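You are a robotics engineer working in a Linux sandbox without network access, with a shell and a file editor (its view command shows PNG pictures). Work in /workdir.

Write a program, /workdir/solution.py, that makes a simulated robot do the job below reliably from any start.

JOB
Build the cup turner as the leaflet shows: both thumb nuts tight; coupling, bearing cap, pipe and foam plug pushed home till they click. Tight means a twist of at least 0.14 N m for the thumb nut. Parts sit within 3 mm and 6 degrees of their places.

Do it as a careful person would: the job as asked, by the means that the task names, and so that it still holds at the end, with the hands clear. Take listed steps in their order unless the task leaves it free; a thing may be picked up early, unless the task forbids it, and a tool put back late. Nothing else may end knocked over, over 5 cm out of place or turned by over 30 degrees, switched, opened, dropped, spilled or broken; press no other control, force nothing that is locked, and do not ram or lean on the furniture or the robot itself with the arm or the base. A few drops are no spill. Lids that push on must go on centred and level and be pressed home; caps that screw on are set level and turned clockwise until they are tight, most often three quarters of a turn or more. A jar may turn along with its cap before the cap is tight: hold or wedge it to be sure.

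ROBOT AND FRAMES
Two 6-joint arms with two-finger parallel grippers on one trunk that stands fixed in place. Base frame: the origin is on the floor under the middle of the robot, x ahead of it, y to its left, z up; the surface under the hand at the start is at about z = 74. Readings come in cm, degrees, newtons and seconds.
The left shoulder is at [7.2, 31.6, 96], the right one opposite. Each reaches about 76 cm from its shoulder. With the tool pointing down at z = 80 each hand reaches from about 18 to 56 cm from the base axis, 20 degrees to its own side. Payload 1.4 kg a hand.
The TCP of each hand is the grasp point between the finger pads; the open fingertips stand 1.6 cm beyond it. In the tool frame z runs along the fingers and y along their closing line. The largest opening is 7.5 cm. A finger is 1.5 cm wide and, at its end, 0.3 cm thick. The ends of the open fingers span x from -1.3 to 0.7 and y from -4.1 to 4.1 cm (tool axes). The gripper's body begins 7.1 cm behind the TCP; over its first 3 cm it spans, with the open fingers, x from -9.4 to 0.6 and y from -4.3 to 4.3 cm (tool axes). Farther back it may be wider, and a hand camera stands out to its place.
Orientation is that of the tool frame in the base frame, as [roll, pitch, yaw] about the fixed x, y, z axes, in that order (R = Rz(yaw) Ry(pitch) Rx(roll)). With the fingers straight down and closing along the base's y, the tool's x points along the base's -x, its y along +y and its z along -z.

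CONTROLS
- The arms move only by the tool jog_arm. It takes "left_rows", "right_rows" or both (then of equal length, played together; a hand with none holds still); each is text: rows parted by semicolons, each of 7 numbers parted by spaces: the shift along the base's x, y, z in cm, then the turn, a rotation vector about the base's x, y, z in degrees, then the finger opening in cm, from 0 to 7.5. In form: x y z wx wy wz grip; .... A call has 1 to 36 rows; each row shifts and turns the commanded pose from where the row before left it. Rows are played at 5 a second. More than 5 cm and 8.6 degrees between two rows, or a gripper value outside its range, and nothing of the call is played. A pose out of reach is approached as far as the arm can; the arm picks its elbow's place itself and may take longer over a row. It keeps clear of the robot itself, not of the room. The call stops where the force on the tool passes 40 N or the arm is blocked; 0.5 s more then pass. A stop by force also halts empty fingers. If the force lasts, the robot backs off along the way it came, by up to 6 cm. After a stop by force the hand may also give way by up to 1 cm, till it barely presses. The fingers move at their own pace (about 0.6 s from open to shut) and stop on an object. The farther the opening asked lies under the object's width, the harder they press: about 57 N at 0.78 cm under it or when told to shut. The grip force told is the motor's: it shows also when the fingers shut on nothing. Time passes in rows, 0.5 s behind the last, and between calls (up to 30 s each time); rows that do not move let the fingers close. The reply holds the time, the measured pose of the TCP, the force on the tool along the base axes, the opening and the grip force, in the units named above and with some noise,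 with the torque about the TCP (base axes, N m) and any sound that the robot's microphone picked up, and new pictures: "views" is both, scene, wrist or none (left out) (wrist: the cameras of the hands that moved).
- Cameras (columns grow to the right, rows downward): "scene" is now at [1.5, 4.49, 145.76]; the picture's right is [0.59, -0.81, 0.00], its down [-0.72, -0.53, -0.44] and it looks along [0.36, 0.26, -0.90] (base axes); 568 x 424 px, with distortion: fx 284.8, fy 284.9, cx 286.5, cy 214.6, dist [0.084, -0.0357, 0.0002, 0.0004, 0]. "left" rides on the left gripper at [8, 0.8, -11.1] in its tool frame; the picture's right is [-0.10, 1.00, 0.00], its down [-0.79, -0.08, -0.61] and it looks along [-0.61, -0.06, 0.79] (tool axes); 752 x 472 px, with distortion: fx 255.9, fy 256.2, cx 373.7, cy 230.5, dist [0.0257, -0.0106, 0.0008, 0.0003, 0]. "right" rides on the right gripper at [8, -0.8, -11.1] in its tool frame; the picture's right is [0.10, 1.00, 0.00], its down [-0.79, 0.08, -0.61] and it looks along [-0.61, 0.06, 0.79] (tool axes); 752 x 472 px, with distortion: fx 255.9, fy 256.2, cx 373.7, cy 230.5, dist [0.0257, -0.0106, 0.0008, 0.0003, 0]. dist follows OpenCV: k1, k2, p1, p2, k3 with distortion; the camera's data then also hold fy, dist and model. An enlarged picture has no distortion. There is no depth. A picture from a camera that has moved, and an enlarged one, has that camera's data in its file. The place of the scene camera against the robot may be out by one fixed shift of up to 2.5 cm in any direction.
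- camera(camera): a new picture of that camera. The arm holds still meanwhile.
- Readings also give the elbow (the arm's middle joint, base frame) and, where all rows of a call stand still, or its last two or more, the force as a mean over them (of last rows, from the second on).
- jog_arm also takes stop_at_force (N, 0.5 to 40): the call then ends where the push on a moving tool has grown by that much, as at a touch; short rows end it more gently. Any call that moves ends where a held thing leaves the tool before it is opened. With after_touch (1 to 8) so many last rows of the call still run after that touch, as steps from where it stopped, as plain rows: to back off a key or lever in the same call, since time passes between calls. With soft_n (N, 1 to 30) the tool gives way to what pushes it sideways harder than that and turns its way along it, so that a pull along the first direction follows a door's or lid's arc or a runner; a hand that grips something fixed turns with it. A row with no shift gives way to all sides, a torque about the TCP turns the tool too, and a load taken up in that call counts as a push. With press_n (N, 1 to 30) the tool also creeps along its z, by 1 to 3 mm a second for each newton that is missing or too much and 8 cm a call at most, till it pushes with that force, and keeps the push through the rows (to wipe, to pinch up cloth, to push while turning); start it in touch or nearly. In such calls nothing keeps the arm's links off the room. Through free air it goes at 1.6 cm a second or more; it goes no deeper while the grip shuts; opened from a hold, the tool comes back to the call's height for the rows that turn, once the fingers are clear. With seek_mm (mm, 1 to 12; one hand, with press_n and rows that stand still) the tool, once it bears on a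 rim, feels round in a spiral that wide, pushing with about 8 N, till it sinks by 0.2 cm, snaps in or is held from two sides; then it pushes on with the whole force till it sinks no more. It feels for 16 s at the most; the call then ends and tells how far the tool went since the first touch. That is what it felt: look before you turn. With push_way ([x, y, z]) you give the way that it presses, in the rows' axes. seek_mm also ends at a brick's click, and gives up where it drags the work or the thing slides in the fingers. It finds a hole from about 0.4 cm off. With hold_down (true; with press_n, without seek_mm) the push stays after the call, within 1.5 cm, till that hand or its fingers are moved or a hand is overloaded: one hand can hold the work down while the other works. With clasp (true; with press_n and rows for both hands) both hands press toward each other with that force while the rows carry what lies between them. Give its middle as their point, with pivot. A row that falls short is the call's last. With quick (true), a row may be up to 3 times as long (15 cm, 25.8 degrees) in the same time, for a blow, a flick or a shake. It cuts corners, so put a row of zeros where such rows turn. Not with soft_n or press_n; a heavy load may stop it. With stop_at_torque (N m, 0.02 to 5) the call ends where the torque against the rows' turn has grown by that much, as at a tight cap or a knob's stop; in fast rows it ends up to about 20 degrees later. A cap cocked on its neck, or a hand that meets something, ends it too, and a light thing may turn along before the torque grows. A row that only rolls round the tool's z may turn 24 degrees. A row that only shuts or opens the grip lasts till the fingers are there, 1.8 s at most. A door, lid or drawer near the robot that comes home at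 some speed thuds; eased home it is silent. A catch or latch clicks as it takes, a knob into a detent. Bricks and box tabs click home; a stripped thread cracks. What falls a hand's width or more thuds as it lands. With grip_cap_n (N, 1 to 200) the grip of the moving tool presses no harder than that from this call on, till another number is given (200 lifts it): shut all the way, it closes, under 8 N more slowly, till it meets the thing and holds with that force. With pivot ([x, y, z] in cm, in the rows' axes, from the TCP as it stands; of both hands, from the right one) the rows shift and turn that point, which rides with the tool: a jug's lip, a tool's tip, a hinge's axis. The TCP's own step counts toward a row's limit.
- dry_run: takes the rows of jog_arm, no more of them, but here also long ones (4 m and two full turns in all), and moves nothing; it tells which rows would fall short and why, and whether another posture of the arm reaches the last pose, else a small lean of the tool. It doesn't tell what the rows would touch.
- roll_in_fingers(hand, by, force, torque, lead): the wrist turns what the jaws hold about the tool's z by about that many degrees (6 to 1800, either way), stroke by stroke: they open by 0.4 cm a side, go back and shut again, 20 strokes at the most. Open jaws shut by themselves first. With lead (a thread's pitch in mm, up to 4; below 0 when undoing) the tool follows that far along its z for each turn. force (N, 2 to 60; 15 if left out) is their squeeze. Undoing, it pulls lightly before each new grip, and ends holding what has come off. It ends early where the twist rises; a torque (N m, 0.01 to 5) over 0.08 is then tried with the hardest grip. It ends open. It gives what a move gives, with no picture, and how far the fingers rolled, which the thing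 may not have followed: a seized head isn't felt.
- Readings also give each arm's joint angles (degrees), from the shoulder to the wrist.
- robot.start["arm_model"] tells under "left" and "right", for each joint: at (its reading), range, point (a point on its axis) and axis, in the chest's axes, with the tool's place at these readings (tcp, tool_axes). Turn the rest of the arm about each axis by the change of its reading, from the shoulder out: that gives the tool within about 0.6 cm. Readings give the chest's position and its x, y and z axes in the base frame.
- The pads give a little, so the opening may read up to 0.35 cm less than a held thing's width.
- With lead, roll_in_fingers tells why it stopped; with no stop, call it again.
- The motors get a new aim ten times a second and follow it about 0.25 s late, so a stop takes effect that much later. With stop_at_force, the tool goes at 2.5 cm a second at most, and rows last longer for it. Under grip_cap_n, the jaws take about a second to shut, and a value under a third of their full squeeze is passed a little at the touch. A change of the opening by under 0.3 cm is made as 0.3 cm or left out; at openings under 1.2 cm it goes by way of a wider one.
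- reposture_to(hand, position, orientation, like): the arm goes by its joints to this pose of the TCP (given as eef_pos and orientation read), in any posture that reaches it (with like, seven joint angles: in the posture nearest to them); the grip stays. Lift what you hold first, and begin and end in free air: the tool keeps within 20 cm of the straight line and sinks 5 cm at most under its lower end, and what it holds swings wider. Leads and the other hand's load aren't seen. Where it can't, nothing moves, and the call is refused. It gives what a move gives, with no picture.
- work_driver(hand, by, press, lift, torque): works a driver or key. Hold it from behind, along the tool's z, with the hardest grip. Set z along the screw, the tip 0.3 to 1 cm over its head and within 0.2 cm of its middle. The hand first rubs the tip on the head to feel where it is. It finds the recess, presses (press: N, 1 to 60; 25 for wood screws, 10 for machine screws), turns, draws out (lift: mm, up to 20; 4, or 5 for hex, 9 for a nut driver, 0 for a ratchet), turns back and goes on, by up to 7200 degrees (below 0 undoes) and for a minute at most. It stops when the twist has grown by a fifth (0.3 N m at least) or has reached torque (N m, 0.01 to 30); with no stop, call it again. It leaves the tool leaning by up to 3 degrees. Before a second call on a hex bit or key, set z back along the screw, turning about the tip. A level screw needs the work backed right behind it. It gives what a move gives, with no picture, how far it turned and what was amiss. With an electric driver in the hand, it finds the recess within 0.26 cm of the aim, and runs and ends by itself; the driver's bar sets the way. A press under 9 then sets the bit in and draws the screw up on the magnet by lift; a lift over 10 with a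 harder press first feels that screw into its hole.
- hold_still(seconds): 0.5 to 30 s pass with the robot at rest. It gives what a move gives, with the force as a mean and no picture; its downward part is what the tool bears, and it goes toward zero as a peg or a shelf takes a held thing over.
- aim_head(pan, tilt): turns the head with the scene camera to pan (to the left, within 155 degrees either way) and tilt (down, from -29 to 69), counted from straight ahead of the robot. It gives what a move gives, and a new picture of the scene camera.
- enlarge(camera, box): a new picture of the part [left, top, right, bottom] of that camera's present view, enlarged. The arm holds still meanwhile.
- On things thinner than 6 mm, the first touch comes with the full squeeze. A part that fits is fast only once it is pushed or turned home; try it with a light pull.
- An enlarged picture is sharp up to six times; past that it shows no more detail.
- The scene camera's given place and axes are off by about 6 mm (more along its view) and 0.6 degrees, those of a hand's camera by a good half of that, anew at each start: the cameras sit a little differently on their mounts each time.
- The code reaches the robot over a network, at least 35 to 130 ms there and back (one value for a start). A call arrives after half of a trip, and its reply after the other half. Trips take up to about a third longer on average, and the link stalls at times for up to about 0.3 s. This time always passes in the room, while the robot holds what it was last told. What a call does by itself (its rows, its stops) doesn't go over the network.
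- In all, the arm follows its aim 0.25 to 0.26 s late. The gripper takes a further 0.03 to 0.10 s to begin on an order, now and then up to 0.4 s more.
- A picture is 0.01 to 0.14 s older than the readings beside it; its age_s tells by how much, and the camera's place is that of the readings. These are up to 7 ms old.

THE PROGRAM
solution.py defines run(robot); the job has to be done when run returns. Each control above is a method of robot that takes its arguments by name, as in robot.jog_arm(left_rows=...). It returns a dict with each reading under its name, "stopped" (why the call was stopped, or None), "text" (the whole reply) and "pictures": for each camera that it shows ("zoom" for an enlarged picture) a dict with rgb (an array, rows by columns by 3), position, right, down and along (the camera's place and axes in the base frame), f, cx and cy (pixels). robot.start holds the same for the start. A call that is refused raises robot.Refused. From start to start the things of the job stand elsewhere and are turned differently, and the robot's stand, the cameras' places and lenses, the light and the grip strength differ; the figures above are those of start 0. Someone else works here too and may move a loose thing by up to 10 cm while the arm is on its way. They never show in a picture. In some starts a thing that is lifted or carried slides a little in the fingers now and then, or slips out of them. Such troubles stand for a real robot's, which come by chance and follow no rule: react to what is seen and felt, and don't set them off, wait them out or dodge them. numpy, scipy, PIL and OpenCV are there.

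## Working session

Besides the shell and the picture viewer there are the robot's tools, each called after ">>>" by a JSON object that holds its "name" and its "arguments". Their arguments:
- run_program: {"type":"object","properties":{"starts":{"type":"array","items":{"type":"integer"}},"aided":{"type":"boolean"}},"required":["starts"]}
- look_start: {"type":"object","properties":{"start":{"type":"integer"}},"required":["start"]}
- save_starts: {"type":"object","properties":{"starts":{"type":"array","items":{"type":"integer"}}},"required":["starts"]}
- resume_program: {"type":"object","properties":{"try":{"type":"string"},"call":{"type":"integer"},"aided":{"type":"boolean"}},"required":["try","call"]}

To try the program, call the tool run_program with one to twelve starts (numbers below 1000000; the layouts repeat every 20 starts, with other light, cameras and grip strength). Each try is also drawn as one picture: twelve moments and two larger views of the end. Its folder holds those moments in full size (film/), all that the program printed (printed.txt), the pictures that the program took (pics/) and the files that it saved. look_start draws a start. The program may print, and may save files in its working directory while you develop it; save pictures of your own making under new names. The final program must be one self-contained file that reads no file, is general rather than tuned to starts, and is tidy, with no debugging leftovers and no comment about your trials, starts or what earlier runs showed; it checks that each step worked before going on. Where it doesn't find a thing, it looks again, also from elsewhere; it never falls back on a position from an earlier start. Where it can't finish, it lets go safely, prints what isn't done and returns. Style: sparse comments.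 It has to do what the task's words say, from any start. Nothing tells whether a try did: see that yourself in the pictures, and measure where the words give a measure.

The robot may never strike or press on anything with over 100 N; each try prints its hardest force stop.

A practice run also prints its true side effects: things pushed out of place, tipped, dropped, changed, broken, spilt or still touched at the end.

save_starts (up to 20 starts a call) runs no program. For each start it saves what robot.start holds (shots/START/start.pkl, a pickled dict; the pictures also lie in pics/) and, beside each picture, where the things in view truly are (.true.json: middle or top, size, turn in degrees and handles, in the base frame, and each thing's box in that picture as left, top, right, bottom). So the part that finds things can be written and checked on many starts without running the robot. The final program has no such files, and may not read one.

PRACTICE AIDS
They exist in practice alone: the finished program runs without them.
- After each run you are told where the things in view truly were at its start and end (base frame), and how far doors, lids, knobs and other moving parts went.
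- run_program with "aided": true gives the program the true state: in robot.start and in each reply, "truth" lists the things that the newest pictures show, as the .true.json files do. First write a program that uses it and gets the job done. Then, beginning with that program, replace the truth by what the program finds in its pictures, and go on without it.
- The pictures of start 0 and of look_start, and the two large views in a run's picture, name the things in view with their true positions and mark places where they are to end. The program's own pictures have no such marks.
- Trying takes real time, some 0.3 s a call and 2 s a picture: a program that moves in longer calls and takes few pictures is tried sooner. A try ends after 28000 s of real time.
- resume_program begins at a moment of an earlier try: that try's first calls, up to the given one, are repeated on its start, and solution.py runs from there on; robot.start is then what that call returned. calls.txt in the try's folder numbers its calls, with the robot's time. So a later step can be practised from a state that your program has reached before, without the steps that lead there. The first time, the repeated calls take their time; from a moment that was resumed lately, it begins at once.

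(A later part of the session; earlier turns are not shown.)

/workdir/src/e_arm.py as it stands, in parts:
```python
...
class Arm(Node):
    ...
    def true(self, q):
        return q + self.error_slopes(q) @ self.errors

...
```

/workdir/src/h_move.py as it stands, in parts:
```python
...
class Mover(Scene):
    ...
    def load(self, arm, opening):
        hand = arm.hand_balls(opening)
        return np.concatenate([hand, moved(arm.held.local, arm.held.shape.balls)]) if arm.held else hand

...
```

```bash
cd /workdir; cat src/e_arm.py src/f_scene.py
```

```text
# ---------------------------------------------------------------- the arms

LOW, HIGH = np.array([-148, -88, 2, -88, 2, -118]), np.array([173, 118, 165, 88, 178, 118])
TOOL, BACK_OFF = pose((4.4, 0, 16.64)), pose((0, 0, -4.5))
STIFFNESS = np.array([1.4, 1.4, 1.4, 0.18, 0.18, 0.18])  # N m for each degree that a joint is short of its aim
FRICTION = np.array([0.25, 0.8, 0.4, 0.55, 0.45, 0.35])
SLACK = np.array([0.05, 0.07, 0.09, 0.12, 0.14, 0.2])
WIDEST, TIP = 7.5, 1.52
TRUNK = Solids([block((-20, 16.8), (-43.7, 43.7), (78.4, 86.6)), rod(7, 60, 150)]
               + [rod(6.6, 80, 107, pose((6, y, 0))) for y in (-30, 30)])
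# Cross-sections of a finger: z, x of the back edge, and y of the inner and outer face
FINGER = [(1.28, -0.45, -0.03, 0.24), (0.98, -0.75, -0.02, 0.37), (0.08, -1.77, 0.03, 0.53), (-1.12, -2.81, 0.1, 0.72),
          (-2.32, -3.86, 0.16, 1.19), (-3.92, -5.5, 0.24, 1.85), (-5, -9.2, 0.3, 2.28), (-5.52, -9.2, 0.33, 2.49),
          (-6.3, -9.2, 0.37, 2.47)]


def finger(sign):
    rings = []
    for z, back, inner, outer in FINGER[::-1]:
        front = 0.52 if z > 1 else 0.63 - 0.01 * z
        rings.append(np.array([(back, inner, z), (front, inner, z), (front, outer, z), (back, outer, z)]))
    faces = [rings[0][::-1], rings[-1]]
    faces += [np.array([p[i - 1], p[i], q[i], q[i - 1]]) for p, q in zip(rings, rings[1:]) for i in range(4)]
    return Mesh([(face * (1, sign, 1))[::sign] for face in faces])


class Arm(Node):
    """The true pose of a TCP. Its unknowns are the joints' offsets, their sag, and their slack of the moment."""

    def __init__(self, robot, side, belief):
        super().__init__()
        self.robot, self.side, self.belief = robot, side, belief
        self.sign = s = -1 if side == 'left' else 1
        self.shoulder = np.array([6, -30 * s, 96])
        self.joints = [(self.shoulder, 2, s, 0), ((2, 0, 0), 1, 1, 0), ((0, 0, 26.4), 1, 1, 0),
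                       ((-6, 0, 24.5), 1, 1, 0), ((0, 0, 7.4), 0, s, 90), ((0, 0, 0), 2, s, 0)]
        self.errors = np.r_[np.zeros(6), 0.5, 0.5, 0.3, np.zeros(6)]
        self.q, self.held, self.order = None, None, WIDEST
        belief.reset(self, np.r_[1.6, 1.6, 1.6, 2.5, 2.5, 3.2, 0.6, 0.6, 0.6, SLACK])
        self.read(robot.start)
        self.aim = self.q
        mount = camera_pose({'position': (8, -0.8 * s, -11.1), 'right': (0.098 * s, 0.995, 0),
                             'down': (-0.786, 0.0775 * s, -0.613), 'along': (-0.61, 0.06 * s, 0.79)})
        self.camera = Node(self, mount)
        belief.reset(self.camera, spread(0.32, 0.3))
        self.fingers = {k: finger(k) for k in (1, -1)}
        self.finger_balls = {k: balls(mesh.surface(1.3), 0.0) for k, mesh in self.fingers.items()}
        for rows in self.finger_balls.values():
            rows[:, 3] = np.clip(-0.06 * rows[:, 2], 0, None)
            rows[rows[:, 2] > 1.2, 2] = TIP
        self.body_blocks = [block((-9.5, 0.9), (-4.7, 4.7), (-9.3, -6.3)), rod(3.2, -21, -9, pose((-4.4, 0, 0))),
                            block((-2, 8), (-1.2, 1.2), (-15.5, -11.5))]
        self.body_blocks += carried([block((-1.6, 1.6), (-1.6, 1.6), (-3, 0))], mount)
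        self.body = Mesh(box((-9.5, 0.9), (-4.9, 4.9), (-9.3, -6.35)), box((-7.4, -1.4), (-3, 3), (-21, -9)))
        self.body_balls = np.concatenate([
            balls(Mesh(box((-9.2, 0.6), (-4.4, 4.4), (-9, -6.6))).surface(2.6), 0.8),
            balls([(-4.4, 0, z) for z in (-11, -14, -17)], 4.2), balls(apply(mount, [(0, 0, -1.3)]), 2.9),
            balls([(x, 0, -13.5) for x in (1, 3.5, 6)], 1.8)])
        # Links as (joint, from, to, radius)
        self.links = [(1, (0, 0, 8), (0, 0, 26.4), 5.5), (2, (-4, 0, 0), (-6, 0, 24.5), 4.8),
                      (3, (0, 0, 0), (0, 0, 7.4), 4.5), (3, (0, 0, 7.4), (-6.5, 0, 7.4), 4.2)]

    def frames(self, q):
        T, out = SAME, []
        for k, (offset, axis, sign, zero) in enumerate(self.joints):
            T = T @ shifted(about(axis, sign * (q[..., k] - zero)), offset)
            out.append(T)
        return out

    def forward(self, q):
        return self.frames(q)[-1] @ TOOL

    def inverse(self, T):
        """Joint angles for tool poses; not a number where the pose is too far."""
        wrist = T @ inv(TOOL)
        x, y, z = np.moveaxis(wrist[..., :3, 3] - self.shoulder, -1, 0)
        swing = np.arctan2(y, x) / RAD
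        M = about(2, -swing) @ wrist
        pitch = np.arctan2(M[..., 0, 2], M[..., 2, 2]) % (2 * np.pi)
        u, v, forearm = np.hypot(x, y) - 2 - 7.4 * np.sin(pitch), z - 7.4 * np.cos(pitch), np.hypot(6, 24.5)
        cosine = (u * u + v * v - 26.4 ** 2 - forearm ** 2) / (2 * 26.4 * forearm)
        bend = np.arccos(np.where(np.abs(cosine) < 1, cosine, np.nan))
        upper = (np.arctan2(u, v) - np.arctan2(forearm * np.sin(bend), 26.4 + forearm * np.cos(bend))) / RAD
        elbow = (bend + np.arctan2(6, 24.5)) / RAD
        return np.stack([self.sign * swing, upper, elbow, pitch / RAD - upper - elbow,
                         90 - self.sign * np.arcsin(np.clip(M[..., 1, 2], -1, 1)) / RAD,
                         self.sign * np.arctan2(M[..., 1, 0], M[..., 1, 1]) / RAD], -1)

    def error_slopes(self, q):
        """How the unknowns add to the joint readings; sag goes with each joint's lever."""
        levers = np.sin(np.cumsum(q[..., 1:4], -1) * RAD) * (1.0, 0.9, 0.7)
        S = np.tile(np.c_[np.eye(6), np.zeros((6, 3)), np.eye(6)], q.shape[:-1] + (1, 1))
        S[..., [1, 2, 3], [6, 7, 8]] = np.cumsum(levers[..., ::-1], -1)[..., ::-1] - (1.5, 0.9, 0.1)
        return S

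    def true(self, q):
        return q + self.error_slopes(q) @ self.errors

    def readings_for(self, T):
        true = self.inverse(T)
        return true - self.error_slopes(true - self.errors[:6]) @ self.errors

    def ease(self, T):
        """How far the joints stay from their limits, and the elbow from being straight."""
        q = self.readings_for(T)
        return np.nan_to_num(np.minimum(np.minimum(q - LOW, HIGH - q).min(-1), q[..., 2] - 26), nan=-99)

    def estimate(self):
        return self.errors

    def correct(self, estimate, step):
        self.errors = estimate + step
        self.local = self.forward(self.true(self.q))

    def twists(self):
        columns = []
        for T, (_, axis, sign, _) in zip(self.frames(self.true(self.q)), self.joints):
            columns.append(np.r_[np.cross(T[:3, 3], T[:3, axis]) * RAD, T[:3, axis]] * sign)
        return np.array(columns).T @ self.error_slopes(self.q)

    def read(self, reply):
        R = Rotation.from_euler('xyz', reply[self.side + '_orientation'], degrees=True).as_matrix()
        q = self.inverse(pose(reply[self.side + '_eef_pos'], R))
        if np.isnan(q).any():
            q = np.delete(reply[self.side + '_joint angles'], 2)
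        keep = 1 if self.q is None else np.exp(-norm(q - self.q) / 25)
        self.belief.fade(self.slot[9:], keep, SLACK)
        self.q, self.opening = q, reply[self.side + '_gripper_width']
        self.force = np.array(reply[self.side + '_ft_force'])
        self.correct(self.errors * np.r_[np.ones(9), np.full(6, keep)], 0)

    def finger_items(self):
        return [Item(mesh, self, pose((0, k * self.opening / 2, 0))) for k, mesh in self.fingers.items()]

    def hand_balls(self, opening):
        fingers = [rows + (0, k * opening / 2, 0, 0) for k, rows in self.finger_balls.items()]
        return np.concatenate(fingers + [self.body_balls])

    def link_balls(self, q):
        frames = self.frames(q)
        return np.concatenate([balls(apply(frames[k], np.linspace(a, b, int(norm(np.subtract(a, b)) / 5) + 2)), r)
                               for k, a, b, r in self.links])

    def blocks(self, q=None, opening=None):
        frames = self.frames(self.true(self.q if q is None else q))
        half, hand = (self.opening if opening is None else opening) / 2, list(self.body_blocks)
        for k in (1, -1):
            for upper, lower in zip(FINGER[:1] + FINGER[2:6], FINGER[2:6] + FINGER[-1:]):
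                hand.append(block((lower[1], 0.7), (k * half, k * (half + lower[3])), (lower[0], upper[0])))
        out = carried(hand, frames[-1] @ TOOL)
        for k, a, b, r in self.links:
            way = np.subtract(b, a)
            out.append(rod(r - 0.7, -3, norm(way) + 3, frames[k] @ pose(a, between(Z, way))))
        return out

    def line(self, T, pace=1.0, start=None):
        """Joint readings along a straight move to the pose T, in steps of about pace."""
        start = self.T if start is None else start
        step = gap(start, T)
        n = int(max(norm(step[:3]), norm(step[3:]) / 2.5) / pace) + 1
        return self.readings_for(np.array([nudged(start, step * (k + 1) / n) for k in range(n)]))

    def aims(self, path):
        """Commands for a path of joint readings, each joint led by its friction."""
        last, way, out = self.q, np.zeros(6), []
        for q in path:
            moves = np.abs(q - last) > 0.15
            way = np.where(moves, np.sign(q - last), way)
            last = np.where(moves, q, last)
            out.append(q + way * FRICTION)
        return out

    def give(self, q, point, force):
        """How far the aims have to lie beyond the joints for a push with that force at that point."""
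        torques = [sign * (T[..., :3, axis] * np.cross(point - T[..., :3, 3], force)).sum(-1) / 100
                   for T, (_, axis, sign, _) in zip(self.frames(q), self.joints)]
        return np.stack(torques, -1) / STIFFNESS

    def strides(self, start, aim):
        step = gap(self.forward(start), self.forward(aim))
        return int(max(norm(step[:3]) / 4.6, norm(step[3:]) / 8)) + 1

    def rows(self, start, aim, count):
        poses = self.forward(np.linspace(start, aim, count + 1))
        return [' '.join(f'{v:.4f}' for v in (*gap(a, b), self.order)) for a, b in zip(poses, poses[1:])]


# ---------------------------------------------------------------- the scene, and looking at it

class Thing(Node):
    def __init__(self, name, shape):
        super().__init__()
        self.name, self.shape, self.item = name, shape, Item(shape.mesh, self)
        self.known = self.fitted = False

    def corners(self):
        return apply(self.T, self.shape.mesh.corners)


class Scene:
    def __init__(self, robot):
        self.robot, self.belief, self.sounds = robot, Belief(), ''
        self.left, self.right = self.arms = [Arm(robot, side, self.belief) for side in ('left', 'right')]
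        self.table = Node(local=pose((35, 20, 74)))
        self.belief.reset(self.table, (0, 0, 0.3, 0.05, 0.05, 0))
        trunk = Node()
        self.belief.reset(trunk, spread(1.2, 0))
        self.head = Node(Node(trunk, camera_pose(robot.start['pictures']['scene'])))
        self.belief.reset(self.head, spread((0.6, 0.6, 0.9), 0.6))
        self.cameras = {'scene': self.head, 'left': self.left.camera, 'right': self.right.camera}
        self.lenses = {name: Picture(robot.start['pictures'][name], node) for name, node in self.cameras.items()}
        self.things = {name: Thing(name, shape) for name, shape in make_shapes().items()}
        self.plate = Item(Mesh(box((-15, 12.5), (-75, 75), (87, 89))), Node())
        self.limbs = [Mesh(lathe([(0, -3), (r, -3), (r, norm(np.subtract(b, a)) + 3), (0, norm(np.subtract(b, a)) + 3)],
                                 pose(a, between(Z, np.subtract(b, a))), 8)) for _, a, b, r in self.left.links]

    def call(self, name, **arguments):
        reply = getattr(self.robot, name)(**arguments)
        if 'left_eef_pos' in reply:
            for arm in self.arms:
                arm.read(reply)
        return reply

    def known(self):
        return [thing for thing in self.things.values() if thing.known]

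    def put(self, thing, parent, T, sigma):
        """Sets the belief about a thing anew; sigma is in the parent's axes."""
        thing.parent, thing.local, thing.known = parent, inv(parent.T) @ T, True
        self.belief.reset(thing, sigma)

    def attach(self, thing, parent, keep, sigma):
        """Lets a thing ride with another node; keep tells which of its six unknowns carry over."""
        T = thing.T
        J = np.kron(np.eye(2), parent.T[:3, :3].T) @ self.belief.slopes(thing, parent, T[:3, 3])
        self.belief.recast(thing, np.diag(keep) @ J)
        self.belief.loosen(thing, sigma)
        thing.parent, thing.local = parent, inv(parent.T) @ T

    def items(self):
        """All that may be seen or hide something."""
        out = [thing.item for thing in self.known()] + [self.plate]
        for arm in self.arms:
            frames = arm.frames(arm.true(arm.q))
            out += arm.finger_items() + [Item(arm.body, arm)]
            out += [Item(mesh, Node(local=frames[link[0]])) for mesh, link in zip(self.limbs, arm.links)]
        return out

    def aim_head(self, point):
        way = point - self.head.T[:3, 3]
        tilt = np.clip(angle(way, Z) - 90, -29, 69)
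        data = self.call('aim_head', pan=round(heading(point), 1), tilt=round(tilt, 1))['pictures']['scene']
        self.head.parent.local = camera_pose(data)
        self.belief.loosen(self.head, spread(0.02, 0.04))
        return Picture(data, self.head)

    def picture(self, camera, points=None, margin=1.0):
        """A new picture, enlarged so that it just shows the points."""
        lens = self.lenses[camera]
        if points is not None:
            pixels = np.clip(lens.project(points), 0, lens.size)
            border = margin * lens.f[0] / norm(np.mean(points, 0) - lens.node.T[:3, 3])
            half = max(((np.ptp(pixels, axis=0) / 2 + border) / lens.size).max(), 1 / 12) * lens.size
            if half[0] < 0.42 * lens.size[0]:
                middle = np.clip((pixels.min(0) + pixels.max(0)) / 2, half, lens.size - half)
                box_ = [int(round(v)) for v in (*(middle - half), *(middle + half))]
                return Picture(self.call('enlarge', camera=camera, box=box_)['pictures']['zoom'], lens.node)
        return Picture(self.call('camera', camera=camera)['pictures'][camera], lens.node)

    def register(self, pic, only=None):
        """Fits what is known to a picture, the surest first; tells how well each node's edges agree."""
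        belief, others, scores = self.belief, self.items(), {}
        todo = [i for i in others if isinstance(i.node, Thing)]
        if pic.node is not self.head and pic.node.parent.opening > 0.8:
            todo += [i for i in others if i.node is pic.node.parent and i.mesh is not i.node.body]
        todo = [i for i in todo if only is None or i.node in only]
        while todo:
            tracks = [t for t in (Track(pic, item, others) for item in todo) if t.count >= 10]
            if not tracks:
                break
            blurs = np.array([belief.blur(t) for t in tracks])
            limit = 5 if blurs.min() < 5 else 1.7 * blurs.min()
            batch, todo = ([t for t, b in zip(tracks, blurs) if (b <= limit) == near] for near in (True, False))
            items, todo, before = [t.item for t in batch], [t.item for t in todo], belief.state()
            reach = np.clip(2.5 * blurs[blurs <= limit].max(), 3, 12)
            trials = []
            for step in [None] if limit == 5 else belief.leads(pic, batch, int(min(12 + 3 * limit, 120))):
                fitted = belief.fit(pic, items, others, reach, step)
                trials.append((agreement(fitted)[0], step, fitted, {i.node: agreement(fitted, i.node) for i in items},
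                               belief.state()))
                belief.restore(before)
            _, step, fitted, found, after = max(trials, key=lambda trial: trial[0])
            good = [i for i in items if found[i.node][0] > (0.3 if step is None else 0.38)]
            if len(good) == len(items):
                belief.restore(after)
            elif good:
                belief.fit(pic, good, others, reach, step)
            scores.update(found)
        return scores

    def look(self, camera, *groups):
        """Takes a wide picture for None and an enlarged one for each group of points; the best scores."""
        scores = {}
        for points in groups:
            for node, (score, _) in self.register(self.picture(camera, points() if points else None)).items():
                scores[node] = score
        return scores
```

```bash
cd /workdir; cat src/h_move.py src/i_plan.py src/j_hand.py
```

```text
# ---------------------------------------------------------------- moving

class Mover(Scene):
    def other(self, arm):
        return self.right if arm is self.left else self.left

    def jog(self, plans, **options):
        """Plays the joint aims of one or both arms; tells why it stopped, if it did."""
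        rows = {arm: [] for arm in plans}
        for aims in zip(*plans.values()):
            count = max(arm.strides(arm.aim, aim) for arm, aim in zip(plans, aims))
            for arm, aim in zip(plans, aims):
                rows[arm] += arm.rows(arm.aim, aim, count)
                arm.aim = aim
        for k in range(0, max(map(len, rows.values())), 36):
            texts = {arm.side + '_rows': ';'.join(rows[arm][k:k + 36]) for arm in plans}
            stopped = self.call('jog_arm', views='none', **texts, **options)['stopped']
            if stopped:
                for arm in plans:
                    arm.aim = arm.q
                return stopped

    def follow(self, arm, path):
        """Moves through free air."""
        if np.isnan(path).any():
            raise Trouble('a pose is out of reach')
        if self.jog({arm: arm.aims(path)}):
            raise Trouble(f'the {arm.side} arm was stopped')
        arm.aim = arm.q + np.clip(arm.aim - arm.q, -1.3 * FRICTION, 1.3 * FRICTION)

    def slide(self, arm, T, pace=1.0):
        self.follow(arm, arm.line(T, pace))

    def shake(self, arm, path, rows=9):
        """Goes along the path and stays at its end, with a fading tremor that frees the joints of their friction."""
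        if np.isnan(path).any():
            raise Trouble('a pose is out of reach')
        sizes = np.r_[np.full(len(path) - 1, 1.8), np.linspace(2, 0.8, rows), 0]
        tremor = np.outer(sizes * (-1) ** np.arange(len(sizes)), FRICTION * (1, 1, -1, 1, -1, 1))
        if self.jog({arm: np.concatenate([path, [path[-1]] * rows]) + tremor}):
            raise Trouble(f'the {arm.side} arm was stopped')

    def settle(self, arm, T, within=0.1, tip=None):
        """Brings the tool, or its point tip, within that distance of its place in free air."""
        for gain in (0.75, 0.5, 0.4, 0.3):
            miss = gap(arm.T, T)
            lever = 0 * Z if tip is None else tip - arm.T[:3, 3]
            if norm(miss[:3] + np.cross(miss[3:], lever) * RAD) < within and norm(miss[3:]) < 7 * within:
                return
            self.shake(arm, arm.readings_for(T[None]))
            arm.aim = arm.aim + gain * (arm.q - arm.aim)

    def fingers(self, arm, opening, **options):
        arm.order = float(np.clip(opening, 0, WIDEST))
        self.jog({arm: [arm.aim]}, **options)

    def room(self, arm=None, without=()):
        """What an arm has to keep clear of."""
        blocks = carried([block((-30, 60), (-100, 100), (-10, 0))], self.table.T)
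        for thing in self.known():
            if thing not in without and (arm is None or thing is not arm.held):
                blocks += carried(thing.shape.blocks, thing.T)
        if arm is not None and self.other(arm) not in without:
            blocks += self.other(arm).blocks()
        return Solids(blocks)

    def clearance(self, arm, room, q, hand):
        true = arm.true(q)
        return min(room.clearance(moved(arm.forward(true), hand)), room.clearance(arm.link_balls(true)),
                   TRUNK.clearance(moved(arm.forward(q), hand)) + 0.7)

    def load(self, arm, opening):
        hand = arm.hand_balls(opening)
        return np.concatenate([hand, moved(arm.held.local, arm.held.shape.balls)]) if arm.held else hand

    def route(self, arm, goal, opening):
        """Joint readings that lead to the goal with room to spare."""
        room, hand, random = self.room(arm), self.load(arm, opening), self.belief.random
        ends = [(arm.forward(q)[:3, 3], self.clearance(arm, room, q, hand)) for q in (arm.q, goal)]

        def steps(points, pace):
            legs = []
                n = max(norm((b - a)[:3]) / 4.2, norm((b - a)[3:]) / 7.5) / pace
                legs.append(np.linspace(a, b, int(n) + 2)[1:])
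            return np.concatenate(legs)

        def free(points, spare):
            for q in random.permutation(steps(points, 0.5)):
                at = arm.forward(q)[:3, 3]
                need = min([spare] + [c - 0.25 + 0.15 * norm(at - p) for p, c in ends])
                if self.clearance(arm, room, q, hand) < need:
                    return False
            return True

        routes = [[arm.q, goal]]
        for k in range(260):
            lifts = np.array([[0, -1, -0.3, 0.6, 0, 0]]) * random.uniform(2, 14 + k / 8, (2, 1))
            vias = np.array([arm.q, goal]) + lifts + random.normal(size=(2, 6)) * k / 14
            vias = np.clip(vias, np.maximum(LOW + 2, (-180, -90, 26, -90, 0, -180)), HIGH - 2)
            routes.append([arm.q, *[vias, vias[:1], vias[1:], [vias.mean(0)]][k % 4], goal])
        routes.sort(key=lambda points: len(steps(points, 0.5)))
        for spare in (2.2, 1.0):
            for points in routes:
                if free(points, spare):
                    return steps(points, 0.75 if arm.held else 1.0)
        raise Trouble(f'the {arm.side} arm finds no way')

    def travel(self, arm, T, opening=None):
        goal = arm.readings_for(T) if T.shape == (4, 4) else T
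        opening = arm.opening if opening is None else opening
        path = self.route(arm, goal, max(opening, arm.opening))
        if not arm.held:
            arm.order = opening
        self.follow(arm, np.concatenate([path, [goal]]))

    def park(self, arm):
        goal = np.array([-88.0, -25, 112, 70, 90, 0])
        if np.abs(arm.q - goal).max() > 4:
            self.travel(arm, goal)


# ---------------------------------------------------------------- choosing grips

class Station:
    """Where an arm may grip a thing that stands at T, and that comes or leaves by the shift way."""

    def __init__(self, scene, arm, thing, T, way, room, margins, push=None):
        self.scene, self.arm, self.grips, self.room = scene, arm, thing.shape.grips, room
        self.way, self.margins, self.checked = way, margins, {}
        self.places = T @ thing.shape.twins
        self.poses = self.places @ np.array([grip.T for grip in self.grips])[:, None]
        self.rough = np.full(self.poses.shape[:2], np.inf)
        down = self.poses[..., 2, 2] < 0.3
        poses = self.poses[down]
        ease = np.min([arm.ease(P) for P in (poses, shifted(poses, way), poses @ BACK_OFF)], 0)
        cost = (angle(poses[:, :3, 2], -Z) / 35) ** 2 + 14 / np.maximum(ease, 1)
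        if push is not None:
            cost += np.abs(arm.give(arm.readings_for(poses), poses[:, :3, 3], push)).max(1) / 4
        self.rough[down] = np.where(ease > 3.5, cost, np.inf)

    def check(self, g, t):
        """The added cost of a tight place, and the opening that fits there."""
        arm, P = self.arm, self.poses[g, t]
        poses = np.array([P, P @ pose((0, 0, -1.5)), P @ BACK_OFF, shifted(P, self.way / 2), shifted(P, self.way)])
        for k, margin in enumerate(self.margins):
            opening = min(self.grips[g].width + 2 * margin, WIDEST)
            hand, least = arm.hand_balls(opening), np.inf
            for T in poses:
                least = min(least, self.room.clearance(moved(T, hand), 1.5))
                if least < 0.1:
                    break
            else:
                least = min(least, self.room.clearance(arm.link_balls(arm.inverse(P)), 2.5) - 1,
                            *(TRUNK.clearance(moved(T, hand)) for T in arm.forward(arm.readings_for(poses[::2]))))
            if least >= 0.1:
                return 0.45 / (least + 0.1) + 0.8 * k, opening
        return np.inf, None

    def best(self, g):
        """The cost, the twin and the opening for one grip."""
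        if g not in self.checked:
            found = (np.inf, None, None)
            for t in np.argsort(self.rough[g])[:12]:
                if self.rough[g, t] + 0.3 >= found[0]:
                    break
                extra, opening = self.check(g, t)
                if self.rough[g, t] + extra < found[0]:
                    found = (self.rough[g, t] + extra, t, opening)
            self.checked[g] = found
        return self.checked[g]


def common_grip(*stations, limit=40.0):
    """The cost and number of the cheapest grip that serves at all the stations."""
    own = np.array([grip.cost for grip in stations[0].grips])
    bounds, found = own + sum(station.rough.min(1) + 0.3 for station in stations), (limit, None)
    for g in np.argsort(bounds):
        if bounds[g] >= found[0]:
            break
        cost = own[g]
        for station in stations:
            cost += station.best(g)[0] if cost < found[0] else np.inf
        if cost < found[0]:
            found = (cost, g)
    return found if found[1] is not None else (np.inf, None)


# ---------------------------------------------------------------- taking and placing

Seat = namedtuple('Seat', 'host at way entry tip')
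SEATS = {
    'motor upright': Seat('base', (-11.5, 0, 2.1), -Z, 1.5, (0, 0, -1.5)),
    'pipe upright': Seat('base', (-0.5, 0, 2.1), -Z, 1.5, (0, 0, -1.5)),
    'drip tray': Seat('base', (8.49, 0, 2.6), -Z, 0.4, (0, 0, -0.9)),
    'motor': Seat('motor upright', (0.02, 0, 7.5), -Z, 3.4, (0, 0, 0)),
    'clamp bar': Seat('motor upright', (0, 0, 10.56), -Z, 2.1, (0, 0, -0.6)),
    'first nut': Seat('motor upright', (0, 3.7, 11.81), -Z, 0.9, (0, 0, -0.65)),
    'second nut': Seat('motor upright', (0, -3.7, 11.81), -Z, 0.9, (0, 0, -0.65)),
    'coupling': Seat('motor', (3.18, 0, 0), -X, 1.42, (-1.8, 0, 0)),
    'bush': Seat('pipe upright', (0, 0, 7.5), -Z, 2.3, (0, 0, 0)),
    'bearing cap': Seat('pipe upright', (0, 0, 9.7), -Z, 1.0, (0, 0, -0.7)),
    'pipe': Seat('coupling', (10, 0, 0), -X, 8.7, (-10, 0, 0)),
    'foam plug': Seat('pipe', (9, 0, 0), -X, 3.8, (-2.8, 0, 0)),
}


class Handler(Mover):
    def __init__(self, robot):
        super().__init__(robot)
        for shape in {thing.shape for thing in self.things.values()}:
            own, kept = Solids(shape.blocks), []
            for grip in shape.grips:
                hand = self.left.hand_balls(grip.width + 0.8)
                hand[hand[:, 2] < -3, 3] += 0.1
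                if own.clearance(moved(grip.T, hand)) > 0.15:
                    kept.append(grip)
            shape.grips = kept

    def seat(self, thing):
        """The pose that a part is to have, and the direction in which it goes there."""
        seat = SEATS[thing.name]
        host = self.things[seat.host].T
        return host @ pose(seat.at), host[:3, :3] @ seat.way

    def source(self, arm, thing):
        room = self.room(arm, (thing, self.other(arm)))
        return Station(self, arm, thing, thing.T, 4 * Z, room, (1.1, 0.5))

    def target(self, arm, thing):
        (T, way), room = self.seat(thing), self.room(arm, (thing, self.other(arm)))
        return Station(self, arm, thing, T, -way * (SEATS[thing.name].entry + 2), room, (0.45,))

    def close_look(self, arm, thing, point, radius):
        box_ = point + radius * np.array(list(itertools.product((-1, 1), repeat=3)))
        return self.register(self.picture(arm.side, box_, 0))

    def take(self, arm, thing, station, g):
        _, t, opening = station.best(g)
        grip = thing.shape.twins[t] @ station.grips[g].T
        self.travel(arm, thing.T @ grip @ BACK_OFF, opening)
        self.belief.loosen(thing, (0.1, 0.1, 0.01, 0.1, 0.1, 1))
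        if self.register(self.picture(arm.side)).get(thing, (0,))[0] < 0.3:
            raise Trouble(f'the {thing.name} is not seen')
        self.slide(arm, thing.T @ grip @ pose((0, 0, -1.2)))
        self.register(self.picture(arm.side, thing.corners(), 2.0))
        self.slide(arm, thing.T @ grip @ pose((0, 0, -0.2)), 0.5)
        self.settle(arm, thing.T @ grip, 0.13)
        self.clasp(arm, thing, grip, station.grips[g].width)
        self.slide(arm, shifted(arm.T, 4 * Z), 0.7)

    def clasp(self, arm, thing, grip, width):
        self.fingers(arm, 0)
        if not width - 0.6 < arm.opening < width + 0.3:
            raise Trouble(f'the fingers missed the {thing.name}')
        self.attach(thing, arm, (1, 0, 1, 0, 1, 0), (0.04, 0.04, 0.04, 0.7, 0.7, 0.7))
        pads = thing.local @ grip
        R = between(pads[:3, 1], Y)
        thing.local = pose(pads[:3, 3] * (1, 0, 1), R @ pads[:3, :3]) @ inv(grip)
        arm.held = thing

    def insert(self, arm, thing, twin):
        seat = SEATS[thing.name]

        def place(short):
            T, way = self.seat(thing)
            return shifted(T @ twin, -way * short) @ inv(thing.local)

        def off():
            T, way = self.seat(thing)
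            miss = apply(thing.T, seat.tip) - apply(T @ twin, seat.tip)
            return -miss @ way, miss - way * (miss @ way)

        self.travel(arm, place(seat.entry + 2))
        self.belief.loosen(thing, (0.08, 0.01, 0.08, 0.2, 1, 0.2))
        self.register(self.picture(arm.side))
        for attempt in range(4):
            self.slide(arm, place(seat.entry + 0.5), 0.6)
            self.close_look(arm, thing, apply(thing.T, seat.tip), 3)
            self.settle(arm, place(seat.entry + 0.35), 0.08, apply(thing.T, seat.tip))
            say('before', off())
            path = arm.line(place(-0.15), 0.2)
            self.shake(arm, path + np.linspace(0, 1, len(path))[:, None] * arm.give(path[-1], arm.T[:3, 3], 3 * self.seat(thing)[1]), 5)
            say('after', off(), arm.force)
            if off()[0] < 0.2:
                return

    def release(self, arm, thing, twin, opening):
        self.shake(arm, arm.q[None], 3)
        self.fingers(arm, opening)
        host = self.things[SEATS[thing.name].host]
        arm.held, thing.fitted = None, True
        self.put(thing, host, self.seat(thing)[0], spread(0.1, 1.5))
        self.slide(arm, arm.T @ BACK_OFF, 0.8)
        self.register(self.picture(arm.side))
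        say(thing.name, 'sits', gap(pose(SEATS[thing.name].at), thing.local))

    def fit(self, thing):
        plans = []
        for arm in self.arms:
            stations = self.source(arm, thing), self.target(arm, thing)
            plans.append((*common_grip(*stations), arm, stations))
        cost, g, arm, (source, target) = min(plans, key=lambda plan: plan[0])
        say(thing.name, 'plan', [p[0] for p in plans], g is not None and (source.grips[g].T[:3, 3], source.poses[g, source.best(g)[1]][:3, 2], target.poses[g, target.best(g)[1]][:3, 2], source.best(g), target.best(g)))
        self.park(self.other(arm))
        self.take(arm, thing, source, g)
        twin = thing.shape.twins[target.best(g)[1]] @ inv(thing.shape.twins[source.best(g)[1]])
        self.insert(arm, thing, twin)
        return arm, twin, target.best(g)[2]
```

```bash
cd /workdir; cat dev/hooks.py dev/t2.py dev/t3.py dev/off.py dev/lib.py dev/build.py dev/lg.sh
```

```text
# ---- development hooks
import pickle, time, os, traceback
from PIL import Image
np.set_printoptions(precision=2, suppress=True, linewidth=170)
DEV = dict(n=0, calls=0, t=0.0, save=True, log=[], t0=time.time(), tracks=[])

def fmt(v):
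    if isinstance(v, (float, np.floating)): return f'{v:.2f}'
    if isinstance(v, (tuple, list)): return '(' + ' '.join(map(fmt, v)) + ')'
    return str(v)
def say(*a):
    line = f"[{DEV['calls']} {DEV['t']:.0f}s] " + ' '.join(map(fmt, a))
    if DEV.get('offline'): return print(line)
    with open('log.txt', 'a') as f: f.write(line + '\n')

def overlay(pic, tracks):
    im = pic.rgb.copy()
    for t in tracks:
        w = t.match(1.1)[1] if hasattr(t, 'offsets') else np.ones(len(t.pixels))
        for p, n, a in zip(t.pixels, t.normal, w):
            d = np.array([-n[1], n[0]])
            cv2.line(im, tuple(((p - d) * 16).astype(int).tolist()), tuple(((p + d) * 16).astype(int).tolist()),
                     (0, 255, 0) if a > 0.35 else (255, 0, 255), 1, cv2.LINE_AA, 4)
    return im

SHORT = {'motor upright': 'MU', 'pipe upright': 'PU', 'motor board': 'MB', 'pipe board': 'PB', 'drip tray': 'tray', 'clamp bar': 'bar', 'first nut': 'n1', 'second nut': 'n2', 'bearing cap': 'cap', 'foam plug': 'foam', 'coupling': 'coup', 'left': 'L', 'right': 'R'}
def nm(n):
    k = getattr(n, 'name', getattr(n, 'side', '?'))
    return SHORT.get(k, k)

_register = Scene.register
def register(self, pic, *a, **k):
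    t = time.time()
    before = {n: inv(pic.node.T) @ n.T for n in self.known()}
    scores = _register(self, pic, *a, **k)
    DEV['n'] += 1
    cam = [k for k, v in self.cameras.items() if v is pic.node][0]
    txt = ' '.join(f"{nm(n)}:{s[0]:.2f}/{s[1]}" + (f"({norm((inv(pic.node.T) @ n.T - before[n])[:3, 3]):.2f})" if n in before else '') for n, s in scores.items())
    say(f"  pic{DEV['n']} {cam} x{pic.f[0] / self.lenses[cam].f[0]:.1f} {time.time() - t:.1f}s", txt)
    if DEV['save']:
        others = self.items()
        tr = [t for t in (Track(pic, i, others) for i in others if i.node in scores and i.mesh is not getattr(i.node, 'body', 0)) if t.count]
        for t in tr: t.scan(3)
        Image.fromarray(overlay(pic, tr)).save(f"v{DEV['n']:03d}.jpg", quality=88)
    return scores
Scene.register = register

_call = Scene.call
def call(self, name, **k):
    r = _call(self, name, **k)
    DEV['calls'] += 1
    DEV['t'] = r.get('t', DEV['t'])
    DEV['last'] = r if 't' in r else DEV.get('last')
    DEV['log'].append((name, k, {a: b for a, b in r.items() if a not in ('pictures', 'truth')}))
    extra = [l for l in r.get('text', '').split('\n') if l and not l.startswith(('left_', 'right_', 't:', 'chest', 'head pan', 'truth', 'left joints', 'right joints'))]
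    if name not in ('camera', 'enlarge', 'aim_head') and ([l for l in extra if not l.startswith('stops so far')]): say('   ', name, ' | '.join(l for l in extra if not l.startswith('stops so far'))[:400])
    return r
Scene.call = call

def from_truth(s):
    tr = {}
    for t in s.robot.start['truth']: tr.setdefault(t['name'], []).append(t)
    def put(name, T, sg=(0.2, 0.2, 0.03, 0.2, 0.2, 1.5)): s.put(s.things[name], s.table, T, np.array(sg))
    def at(n, z=None, k=0):
        t = tr[n][k]
        return pose((*t['centre'][:2], t['centre'][2] if z is None else z), rot(t['yaw'] * Z))
    put('base', at('turner base', 74))
    M, P = at('motor parts board', 74), at('pipe parts board', 74)
    put('motor board', M); put('pipe board', P)
    for n, B, p in (('motor upright', M, (-8, 6, 1.8)), ('pipe upright', M, (-1, 6, 1.8)), ('motor', M, (6.33, 6, 5.0)),
                    ('coupling', P, (1.5, 1.5, 3.15)), ('bush', P, (8.5, 1.5, 3.6)), ('foam plug', P, (-6.7, 1.5, 4.7)), ('pipe', P, (0, 9.5, 2.87))):
        put(n, B @ pose(p), (0.25, 0.25, 0.04, 1, 1, 1.5))
    for n, m, k in (('drip tray', 'drip tray', 0), ('clamp bar', 'clamp bar', 0), ('first nut', 'thumb nut', 0), ('second nut', 'thumb nut', 1)):
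        if m in tr and len(tr[m]) > k: put(n, at(m, k=k), (0.2, 0.2, 0.05, 0.5, 0.5, 1.5))

def tool(p, yaw=0, lean=0, side=0):
    return pose(p, rot(yaw * Z) @ rot(side * X) @ rot((180 - lean) * Y))

def key(s, n):
    if n is None: return None
    if isinstance(n, Thing): return n.name
    for k, v in (('left', s.left), ('right', s.right), ('table', s.table), ('head', s.head), ('trunk', s.head.parent.parent), ('lcam', s.left.camera), ('rcam', s.right.camera)):
        if v is n: return k
def unkey(s, k):
    return s.things.get(k) or {None: None, 'left': s.left, 'right': s.right, 'table': s.table, 'head': s.head, 'trunk': s.head.parent.parent, 'lcam': s.left.camera, 'rcam': s.right.camera}[k]
def simple(o): return {k: v for k, v in vars(o).items() if isinstance(v, (bool, int, float, str, np.ndarray, np.floating)) or v is None}
def checkpoint(s, label):
    D = dict(start=DEV['start'], P=s.belief.P, mount=s.head.parent.local, calls=DEV['calls'], n=DEV['n'], scene=simple(s),
             nodes=[(key(s, n), key(s, n.parent) if isinstance(n, Thing) else None, simple(n)) for n in s.belief.nodes],
             held=[key(s, a.held) for a in s.arms])
    pickle.dump(D, open(f'ck_{DEV["calls"]}.pkl', 'wb')); say('CHECKPOINT', label)
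def begin(robot, cls):
    if 'RESUME' not in globals():
        DEV['start'] = robot.start
        return cls(robot)
    D = pickle.load(open(f'/workdir/runs/{RESUME[0]}/ck_{RESUME[1]}.pkl', 'rb'))
    class R: start = D['start']
    s = cls(R); s.robot = robot; DEV.update(start=D['start'], calls=D['calls'], n=D['n'])
    s.belief.P, s.head.parent.local, s.belief.nodes = D['P'], D['mount'], []
    vars(s).update(D['scene'])
    for k, p, v in D['nodes']:
        n = unkey(s, k); vars(n).update(v); s.belief.nodes.append(n)
        if p: n.parent = unkey(s, p)
    for a, k in zip(s.arms, D['held']):
        a.held = unkey(s, k); q = a.q; a.read(robot.start); say('resumed', a.q - q)
    return s

def run(robot):
    try:
        main(robot)
    except Exception:
        say(traceback.format_exc()[-1200:]); print(traceback.format_exc()[-300:])
    finally:
        pickle.dump(DEV['log'], open('log.pkl', 'wb'))
        print('done', f"{time.time() - DEV['t0']:.0f}s real, cpu {time.process_time():.0f}")
def main(robot):
    s = Mover(robot); a = s.left; rng = np.random.default_rng(0); out = []
    def dry(poses, tag):
        last, rows = a.forward(a.aim), []
        for T in poses:
            rows.append(' '.join(f'{v:.3f}' for v in (*gap(last, T), a.order))); last = T
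        r = robot.dry_run(left_rows=';'.join(rows)); out.append((tag, poses, r['text'], s.right.q.copy(), a.order, s.right.order))
    s.park(s.right); s.travel(a, tool((32, 25, 98)))
    k = 0
    while k < 330:
        y, z = rng.uniform(-15, 70), rng.uniform(76, 100)
        T = tool((33, y, z), rng.uniform(-130, 130), *rng.normal(size=2) * 20)
        if a.ease(T) < 3 or a.ease(shifted(T, -10 * X)) < 2: continue
        dry([T, shifted(T, -24 * X)], 'body'); k += 1
    for TR in (tool((35, 0, 100), 90, 60), tool((35, 0, 100), 0, 0), tool((35, 0, 100), 0, 0, 70)):
        s.travel(a, tool((32, 35, 100))); a.order = 2.5; s.travel(s.right, TR, 2.5); s.fingers(a, 2.5); k = 0
        while k < 130:
            T = tool(TR[:3, 3] + rng.normal(size=3) * (3, 0, 3) * (k % 3), 0, 0, -rng.uniform(0, 90))
            T = nudged(T, np.r_[0, 0, 0, rng.normal(size=3) * 15]) @ turn(rng.uniform(-110, 110) * Z)
            T0 = shifted(T, 26 * Y) if k % 2 else T @ pose((0, 0, -14))
            T1 = shifted(T, -4 * Y) if k % 2 else T @ pose((0, 0, 5))
            if min(a.ease(T), a.ease(T0)) < 3: continue
            dry([shifted(T0, 8 * Y), T0, T1], 'hand'); k += 1
    pickle.dump(out, open('dry.pkl', 'wb'))
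def main(robot):
    s = begin(robot, Handler)
    t = s.things['first nut']; arm = s.left
    def tr():
        r = s.call('hold_still', seconds=0.6)
        x = [x for x in r.get('truth', []) if 'nut' in x['name'] and x['centre'][2] > 80]
        return x and (x[0]['centre'], x[0]['yaw'], x[0]['tilt']), 'F', arm.force, 'M', np.array(r['left_moment']), 'q6', arm.q[5], 'lead', arm.aim - arm.q, 'open', arm.opening, r['left_grasp_force']
    s.picture('left')
    say(tr())
    grip = inv(t.local); z = [t.T[2, 3]]
    def at(deg, dz=0):
        P = s.seat(t)[0][:3, 3].copy(); P[2] = z[0] + dz
        return tool(P + 1.37 * Z, deg)
    def arc(a, b, dz=0, step=7.5): return arm.readings_for(np.array([at(d, dz) for d in np.linspace(a, b, int(abs(a - b) / step) + 2)[1:]]))
    now = heading(-arm.T[:3, 0]); say('yaw', now, 'grip', grip[:3, 3], [(d, arm.ease(at(d))) for d in range(-150, 151, 30)])
    s.fingers(arm, 0, grip_cap_n=12)
    for k in range(7):
        path = arc(now, -70, -0.05)
        s.jog({arm: arm.aims(path + arm.give(path, t.T[:3, 3], -2.5 * Z))}); now = -70
        say('stroke', k, gap(at(now), arm.T), tr())
        z[0] = arm.T[2, 3] - 1.37 if k == 0 else z[0]
        s.jog({arm: [arm.q]}); s.fingers(arm, 3.8)
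        s.follow(arm, arc(now, 110, 0.1)); now = 110
        s.settle(arm, at(now), 0.15)
        s.fingers(arm, 0)
        say('regrip', gap(at(now), arm.T), tr())
    s.close_look(arm, t, apply(t.T, (0, 0, -0.6)), 2.5)
exec(open('/workdir/dev/lib.py').read())
exec(open('/workdir/dev/hooks.py').read())
class R: pass
def mk(n):
    r=R(); r.start=dict(pickle.load(open(f'/workdir/shots/{n}/start.pkl','rb')))
    r.start['truth']=json.load(open(f'/workdir/shots/{n}/pics/000_scene.true.json'))['things']
    return r
DEV['offline']=True
import sys,glob,pickle,time,json
sys.path.insert(0,'/workdir/dev')
for _f in sorted(glob.glob('/workdir/src/*.py')): exec(compile(open(_f).read(),_f,'exec'))
from mont import mont
np.set_printoptions(precision=2,suppress=True,linewidth=170)
import sys,glob
src=''.join(open(f).read() for f in sorted(glob.glob('/workdir/src/*.py')))
for f in sys.argv[1:]:
    if '=' in f: src+='\n'+f+'\n'
    else: src+='\n\n'+open('/workdir/dev/'+f+'.py').read()
compile(src,'solution.py','exec')
open('/workdir/solution.py','w').write(src)
print(len(src.splitlines()),'lines')
#!/bin/bash
# usage: lg.sh [run dir prefix] ; shows the log with picture lines cut short
d=$(ls -d /workdir/runs/${1:-}* | tail -1); echo $d
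awk -v W=${2:-150} '/ pic[0-9]+ /{ if (W>0) print substr($0,1,W); next } { print substr($0,1,330) }' $d/log.txt
```

View /workdir/start0/pics/000_scene.png

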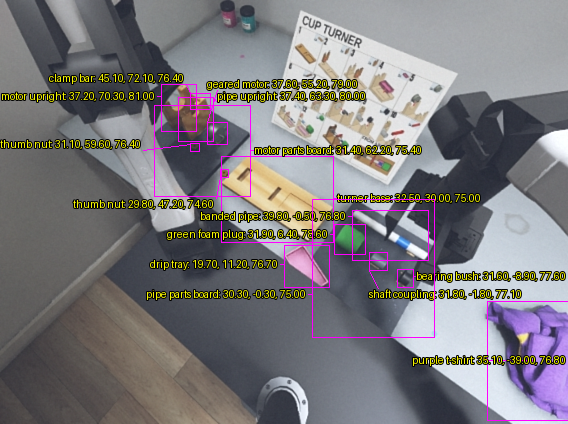

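```bash
cd /workdir; dev/lg.sh 019 0 | tail -40; ls runs/019_start0 | head -30; ls pics; python -c "
import json
for t in json.load(open('shots/0/pics/000_scene.true.json'))['things']: print(t)"
```

```text
/workdir/runs/019_start0
[129 0s] resumed [ 0.04  0.03 -0.04  0.01 -0.    0.04]
[129 0s] resumed [0. 0. 0. 0. 0. 0.]
[131 272s] (((36.30 41.50 88.50) 165.00 1) F [-0.5  0.1 -0.4] M [-0.02 -0.07  0.03] q6 -15.61 lead [-0.05  0.31  0.16 -0.12 -0.16  0.1 ] open 2.08 57.20)
[131 272s] yaw -0.53 grip [0.01 0.02 1.1 ] ((-150 -48.99) (-120 -14.87) (-90 17.30) (-60 29.46) (-30 28.13) (0 27.16) (30 26.96) (60 27.65) (90 28.89) (120 24.25) (150 -6.95))
[134 277s] stroke 0 [-0.   -0.05 -0.36 -0.8   0.14  0.03] (((36.00 41.30 88.40) 97.00 1) F [2.  0.8 0.6] M [0.01 0.11 0.07] q6 -80.83 lead [ 0.56 -0.64  0.81 -0.38 -0.15 -0.04] open 2.12 13.80)
[140 290s] regrip [0.02 0.02 0.   0.17 0.18 0.25] (((36.00 41.50 88.40) 97.00 0) F [-0.2 -0.5 -0.1] M [-0.03  0.04  0.  ] q6 84.11 lead [-0.01 -0.02  0.04 -0.04 -0.06 -0.08] open 2.15 8.20)
[142 296s] stroke 1 [-0.   -0.14 -0.2  -0.53 -0.2   0.45] (((36.00 41.40 88.40) -78.00 0) F [0.6 0.6 2. ] M [-0.02  0.02  0.04] q6 -80.22 lead [ 0.32 -0.2   0.49 -0.18 -0.43 -0.73] open 2.14 7.40)
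[147 307s] regrip [-0.01  0.13  0.07  0.21  0.31  0.14] (((36.00 41.40 88.40) -78.00 0) F [ 2.5 -0.2  0. ] M [-0.01  0.05  0.02] q6 83.86 lead [-0.14 -1.02  0.58 -0.71  0.11  0.25] open 2.10 15.10)
[149 314s] stroke 2 [ 0.01 -0.18 -0.1  -0.5  -0.28  0.06] (((36.00 41.30 88.30) 108.00 1) F [1.4 1.6 2.3] M [-0.05 -0.01  0.01] q6 -80.54 lead [ 0.23 -0.14  0.65 -0.5  -0.33 -0.42] open 2.09 13.60)
[154 324s] regrip [-0.01  0.07  0.06  0.29  0.13 -0.05] (((36.00 41.50 88.30) 109.00 0) F [ 2.6  0.  -1.4] M [-0.02  0.09  0.01] q6 83.76 lead [-0.28 -0.83  0.23 -0.51  0.13  0.19] open 2.08 15.80)
[156 331s] stroke 3 [-0.02 -0.25 -0.07 -0.54 -0.42  0.46] (((36.00 41.30 88.30) -70.00 1) F [2.3 2.4 3.2] M [-0.06  0.07  0.01] q6 -80.06 lead [ 0.16  0.09  0.43 -0.28 -0.36 -0.9 ] open 2.08 15.50)
[161 341s] regrip [-0.05  0.1   0.05  0.31  0.35  0.24] (((36.00 41.50 88.30) -70.00 0) F [2.1 0.2 0.5] M [-0.07  0.07 -0.02] q6 84.02 lead [-0.27 -0.88  0.34 -0.49  0.01  0.09] open 2.06 15.80)
[163 348s] stroke 4 [-0.   -0.15 -0.12 -0.67 -0.14  0.35] (((36.00 41.40 88.20) 111.00 0) F [1.9 1.7 2.2] M [-0.06  0.09  0.06] q6 -80.35 lead [ 0.34 -0.26  0.73 -0.55 -0.31 -0.61] open 2.06 16.60)
[168 358s] regrip [-0.02  0.16  0.09  0.39  0.16  0.55] (((36.00 41.50 88.20) 111.00 0) F [1.8 1.4 0.6] M [-0.01  0.05  0.01] q6 84.26 lead [-0.14 -0.77  0.31 -0.56  0.03 -0.15] open 2.06 15.60)
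[170 365s] stroke 5 [ 0.01 -0.15 -0.09 -0.63 -0.46  0.66] (((36.00 41.40 88.20) -68.00 0) F [1.7 0.3 3.3] M [-0.06  0.06  0.03] q6 -80.17 lead [ 0.37 -0.03  0.55 -0.27 -0.27 -0.79] open 2.06 15.40)
[177 381s] regrip [ 0.01 -0.01 -0.1  -0.02  0.1   0.15] (((36.00 41.50 88.20) -68.00 0) F [ 0.   0.4 -0.4] M [-0.04  0.01  0.  ] q6 83.95 lead [-0.04 -0.08 -0.01  0.04 -0.02 -0.12] open 2.09 11.90)
[179 388s] stroke 6 [-0.03 -0.17 -0.23 -0.95  0.27  0.43] (((36.00 41.30 88.10) 112.00 1) F [2.4 0.1 1.9] M [-0.05 -0.01  0.05] q6 -80.60 lead [ 0.36 -0.71  1.07 -0.94 -0.21 -0.35] open 2.09 12.40)
[185 401s] regrip [ 0.03  0.03  0.11  0.24 -0.01  0.26] (((36.10 41.50 88.10) 112.00 0) F [-0.3 -1.1 -1.2] M [ 0.03 -0.07  0.  ] q6 84.10 lead [ 0.01  0.03  0.04 -0.11 -0.06 -0.13] open 2.08 15.90)
calls.txt
film
film.png
log.pkl
log.txt
pics
printed.txt
solution.py
v035.jpg
{'name': 'turner base', 'centre': [32.5, 30.0, 75.0], 'size': [30.0, 12.0, 2.1], 'yaw': -90.0, 'tilt': 0, 'foot_top_z': [74.0, 76.1], 'box': [221, 156, 333, 242]}
{'name': 'motor upright', 'centre': [37.2, 70.3, 81.0], 'size': [1.8, 10.0, 13.5], 'yaw': -89.0, 'tilt': 0, 'foot_top_z': [74.3, 87.8], 'box': [161, 84, 196, 131]}
{'name': 'pipe upright', 'centre': [37.4, 63.3, 80.0], 'size': [1.2, 10.0, 11.5], 'yaw': -89.0, 'tilt': 0, 'foot_top_z': [74.3, 85.8], 'box': [178, 97, 213, 141]}
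{'name': 'drip tray', 'centre': [19.7, 11.2, 76.7], 'size': [11.0, 5.6, 1.8], 'yaw': 67.0, 'tilt': 0, 'foot_top_z': [75.8, 77.6], 'box': [284, 245, 329, 287]}
{'name': 'geared motor', 'centre': [37.6, 55.2, 79.0], 'size': [5.4, 6.6, 4.0], 'yaw': 97.0, 'tilt': 90, 'foot_top_z': [76.3, 81.7], 'box': [207, 122, 227, 144]}
{'name': 'clamp bar', 'centre': [45.1, 72.1, 76.4], 'size': [1.8, 10.0, 1.2], 'yaw': -4.0, 'tilt': 0, 'foot_top_z': [75.8, 77.0], 'box': [190, 93, 210, 109]}
{'name': 'bearing bush', 'centre': [31.6, -8.9, 77.6], 'size': [3.5, 3.5, 1.8], 'yaw': -95.0, 'tilt': 90, 'foot_top_z': [75.8, 79.3], 'box': [397, 269, 413, 287]}
{'name': 'thumb nut', 'centre': [31.1, 59.6, 76.4], 'size': [2.1, 2.1, 1.3], 'yaw': 131.0, 'tilt': 0, 'foot_top_z': [75.8, 77.1], 'box': [190, 143, 199, 151]}
{'name': 'thumb nut', 'centre': [29.8, 47.2, 74.6], 'size': [2.1, 2.1, 1.3], 'yaw': 6.0, 'tilt': 0, 'foot_top_z': [74.0, 75.3], 'box': [220, 169, 228, 177]}
{'name': 'shaft coupling', 'centre': [31.8, -1.8, 77.1], 'size': [2.6, 2.6, 3.6], 'yaw': 89.0, 'tilt': 90, 'foot_top_z': [75.8, 78.4], 'box': [369, 252, 387, 270]}
{'name': 'bearing cap', 'centre': [19.9, 66.8, 76.4], 'size': [1.2, 8.0, 1.4], 'yaw': 180.0, 'tilt': 90, 'foot_top_z': [75.8, 77.0]}
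{'name': 'banded pipe', 'centre': [39.8, -0.5, 76.8], 'size': [2.1, 2.1, 20.0], 'yaw': -95.0, 'tilt': 90, 'foot_top_z': [75.8, 77.9], 'box': [352, 210, 428, 260]}
{'name': 'green foam plug', 'centre': [31.9, 6.4, 78.6], 'size': [5.7, 5.7, 5.6], 'yaw': -91.0, 'tilt': 90, 'foot_top_z': [75.8, 81.5], 'box': [334, 224, 365, 254]}
{'name': 'motor parts board', 'centre': [31.4, 62.2, 75.4], 'size': [24.0, 28.0, 2.9], 'yaw': -89.0, 'tilt': 0, 'foot_top_z': [74.0, 76.9], 'box': [154, 105, 250, 196]}
{'name': 'pipe parts board', 'centre': [30.3, -0.3, 75.0], 'size': [24.0, 28.0, 2.1], 'yaw': -91.0, 'tilt': 0, 'foot_top_z': [74.0, 76.1], 'box': [312, 199, 434, 337]}
{'name': 'purple t-shirt', 'centre': [35.1, -39.0, 76.8], 'corners': [[25.1, -38.5, 77.8], [27.3, -48.1, 75.3], [46.2, -40.6, 75.1], [39.9, -27.3, 74.7]], 'top_z': 81.3, 'own_corners': [[33.3, -45.3, 74.2], [42.0, -42.4, 74.2], [44.7, -39.4, 74.1], [26.9, -43.4, 74.1]], 'lies_open': 0.2, 'neck': [37.2, -29.0, 74.2], 'box': [487, 301, 582, 420]}
```

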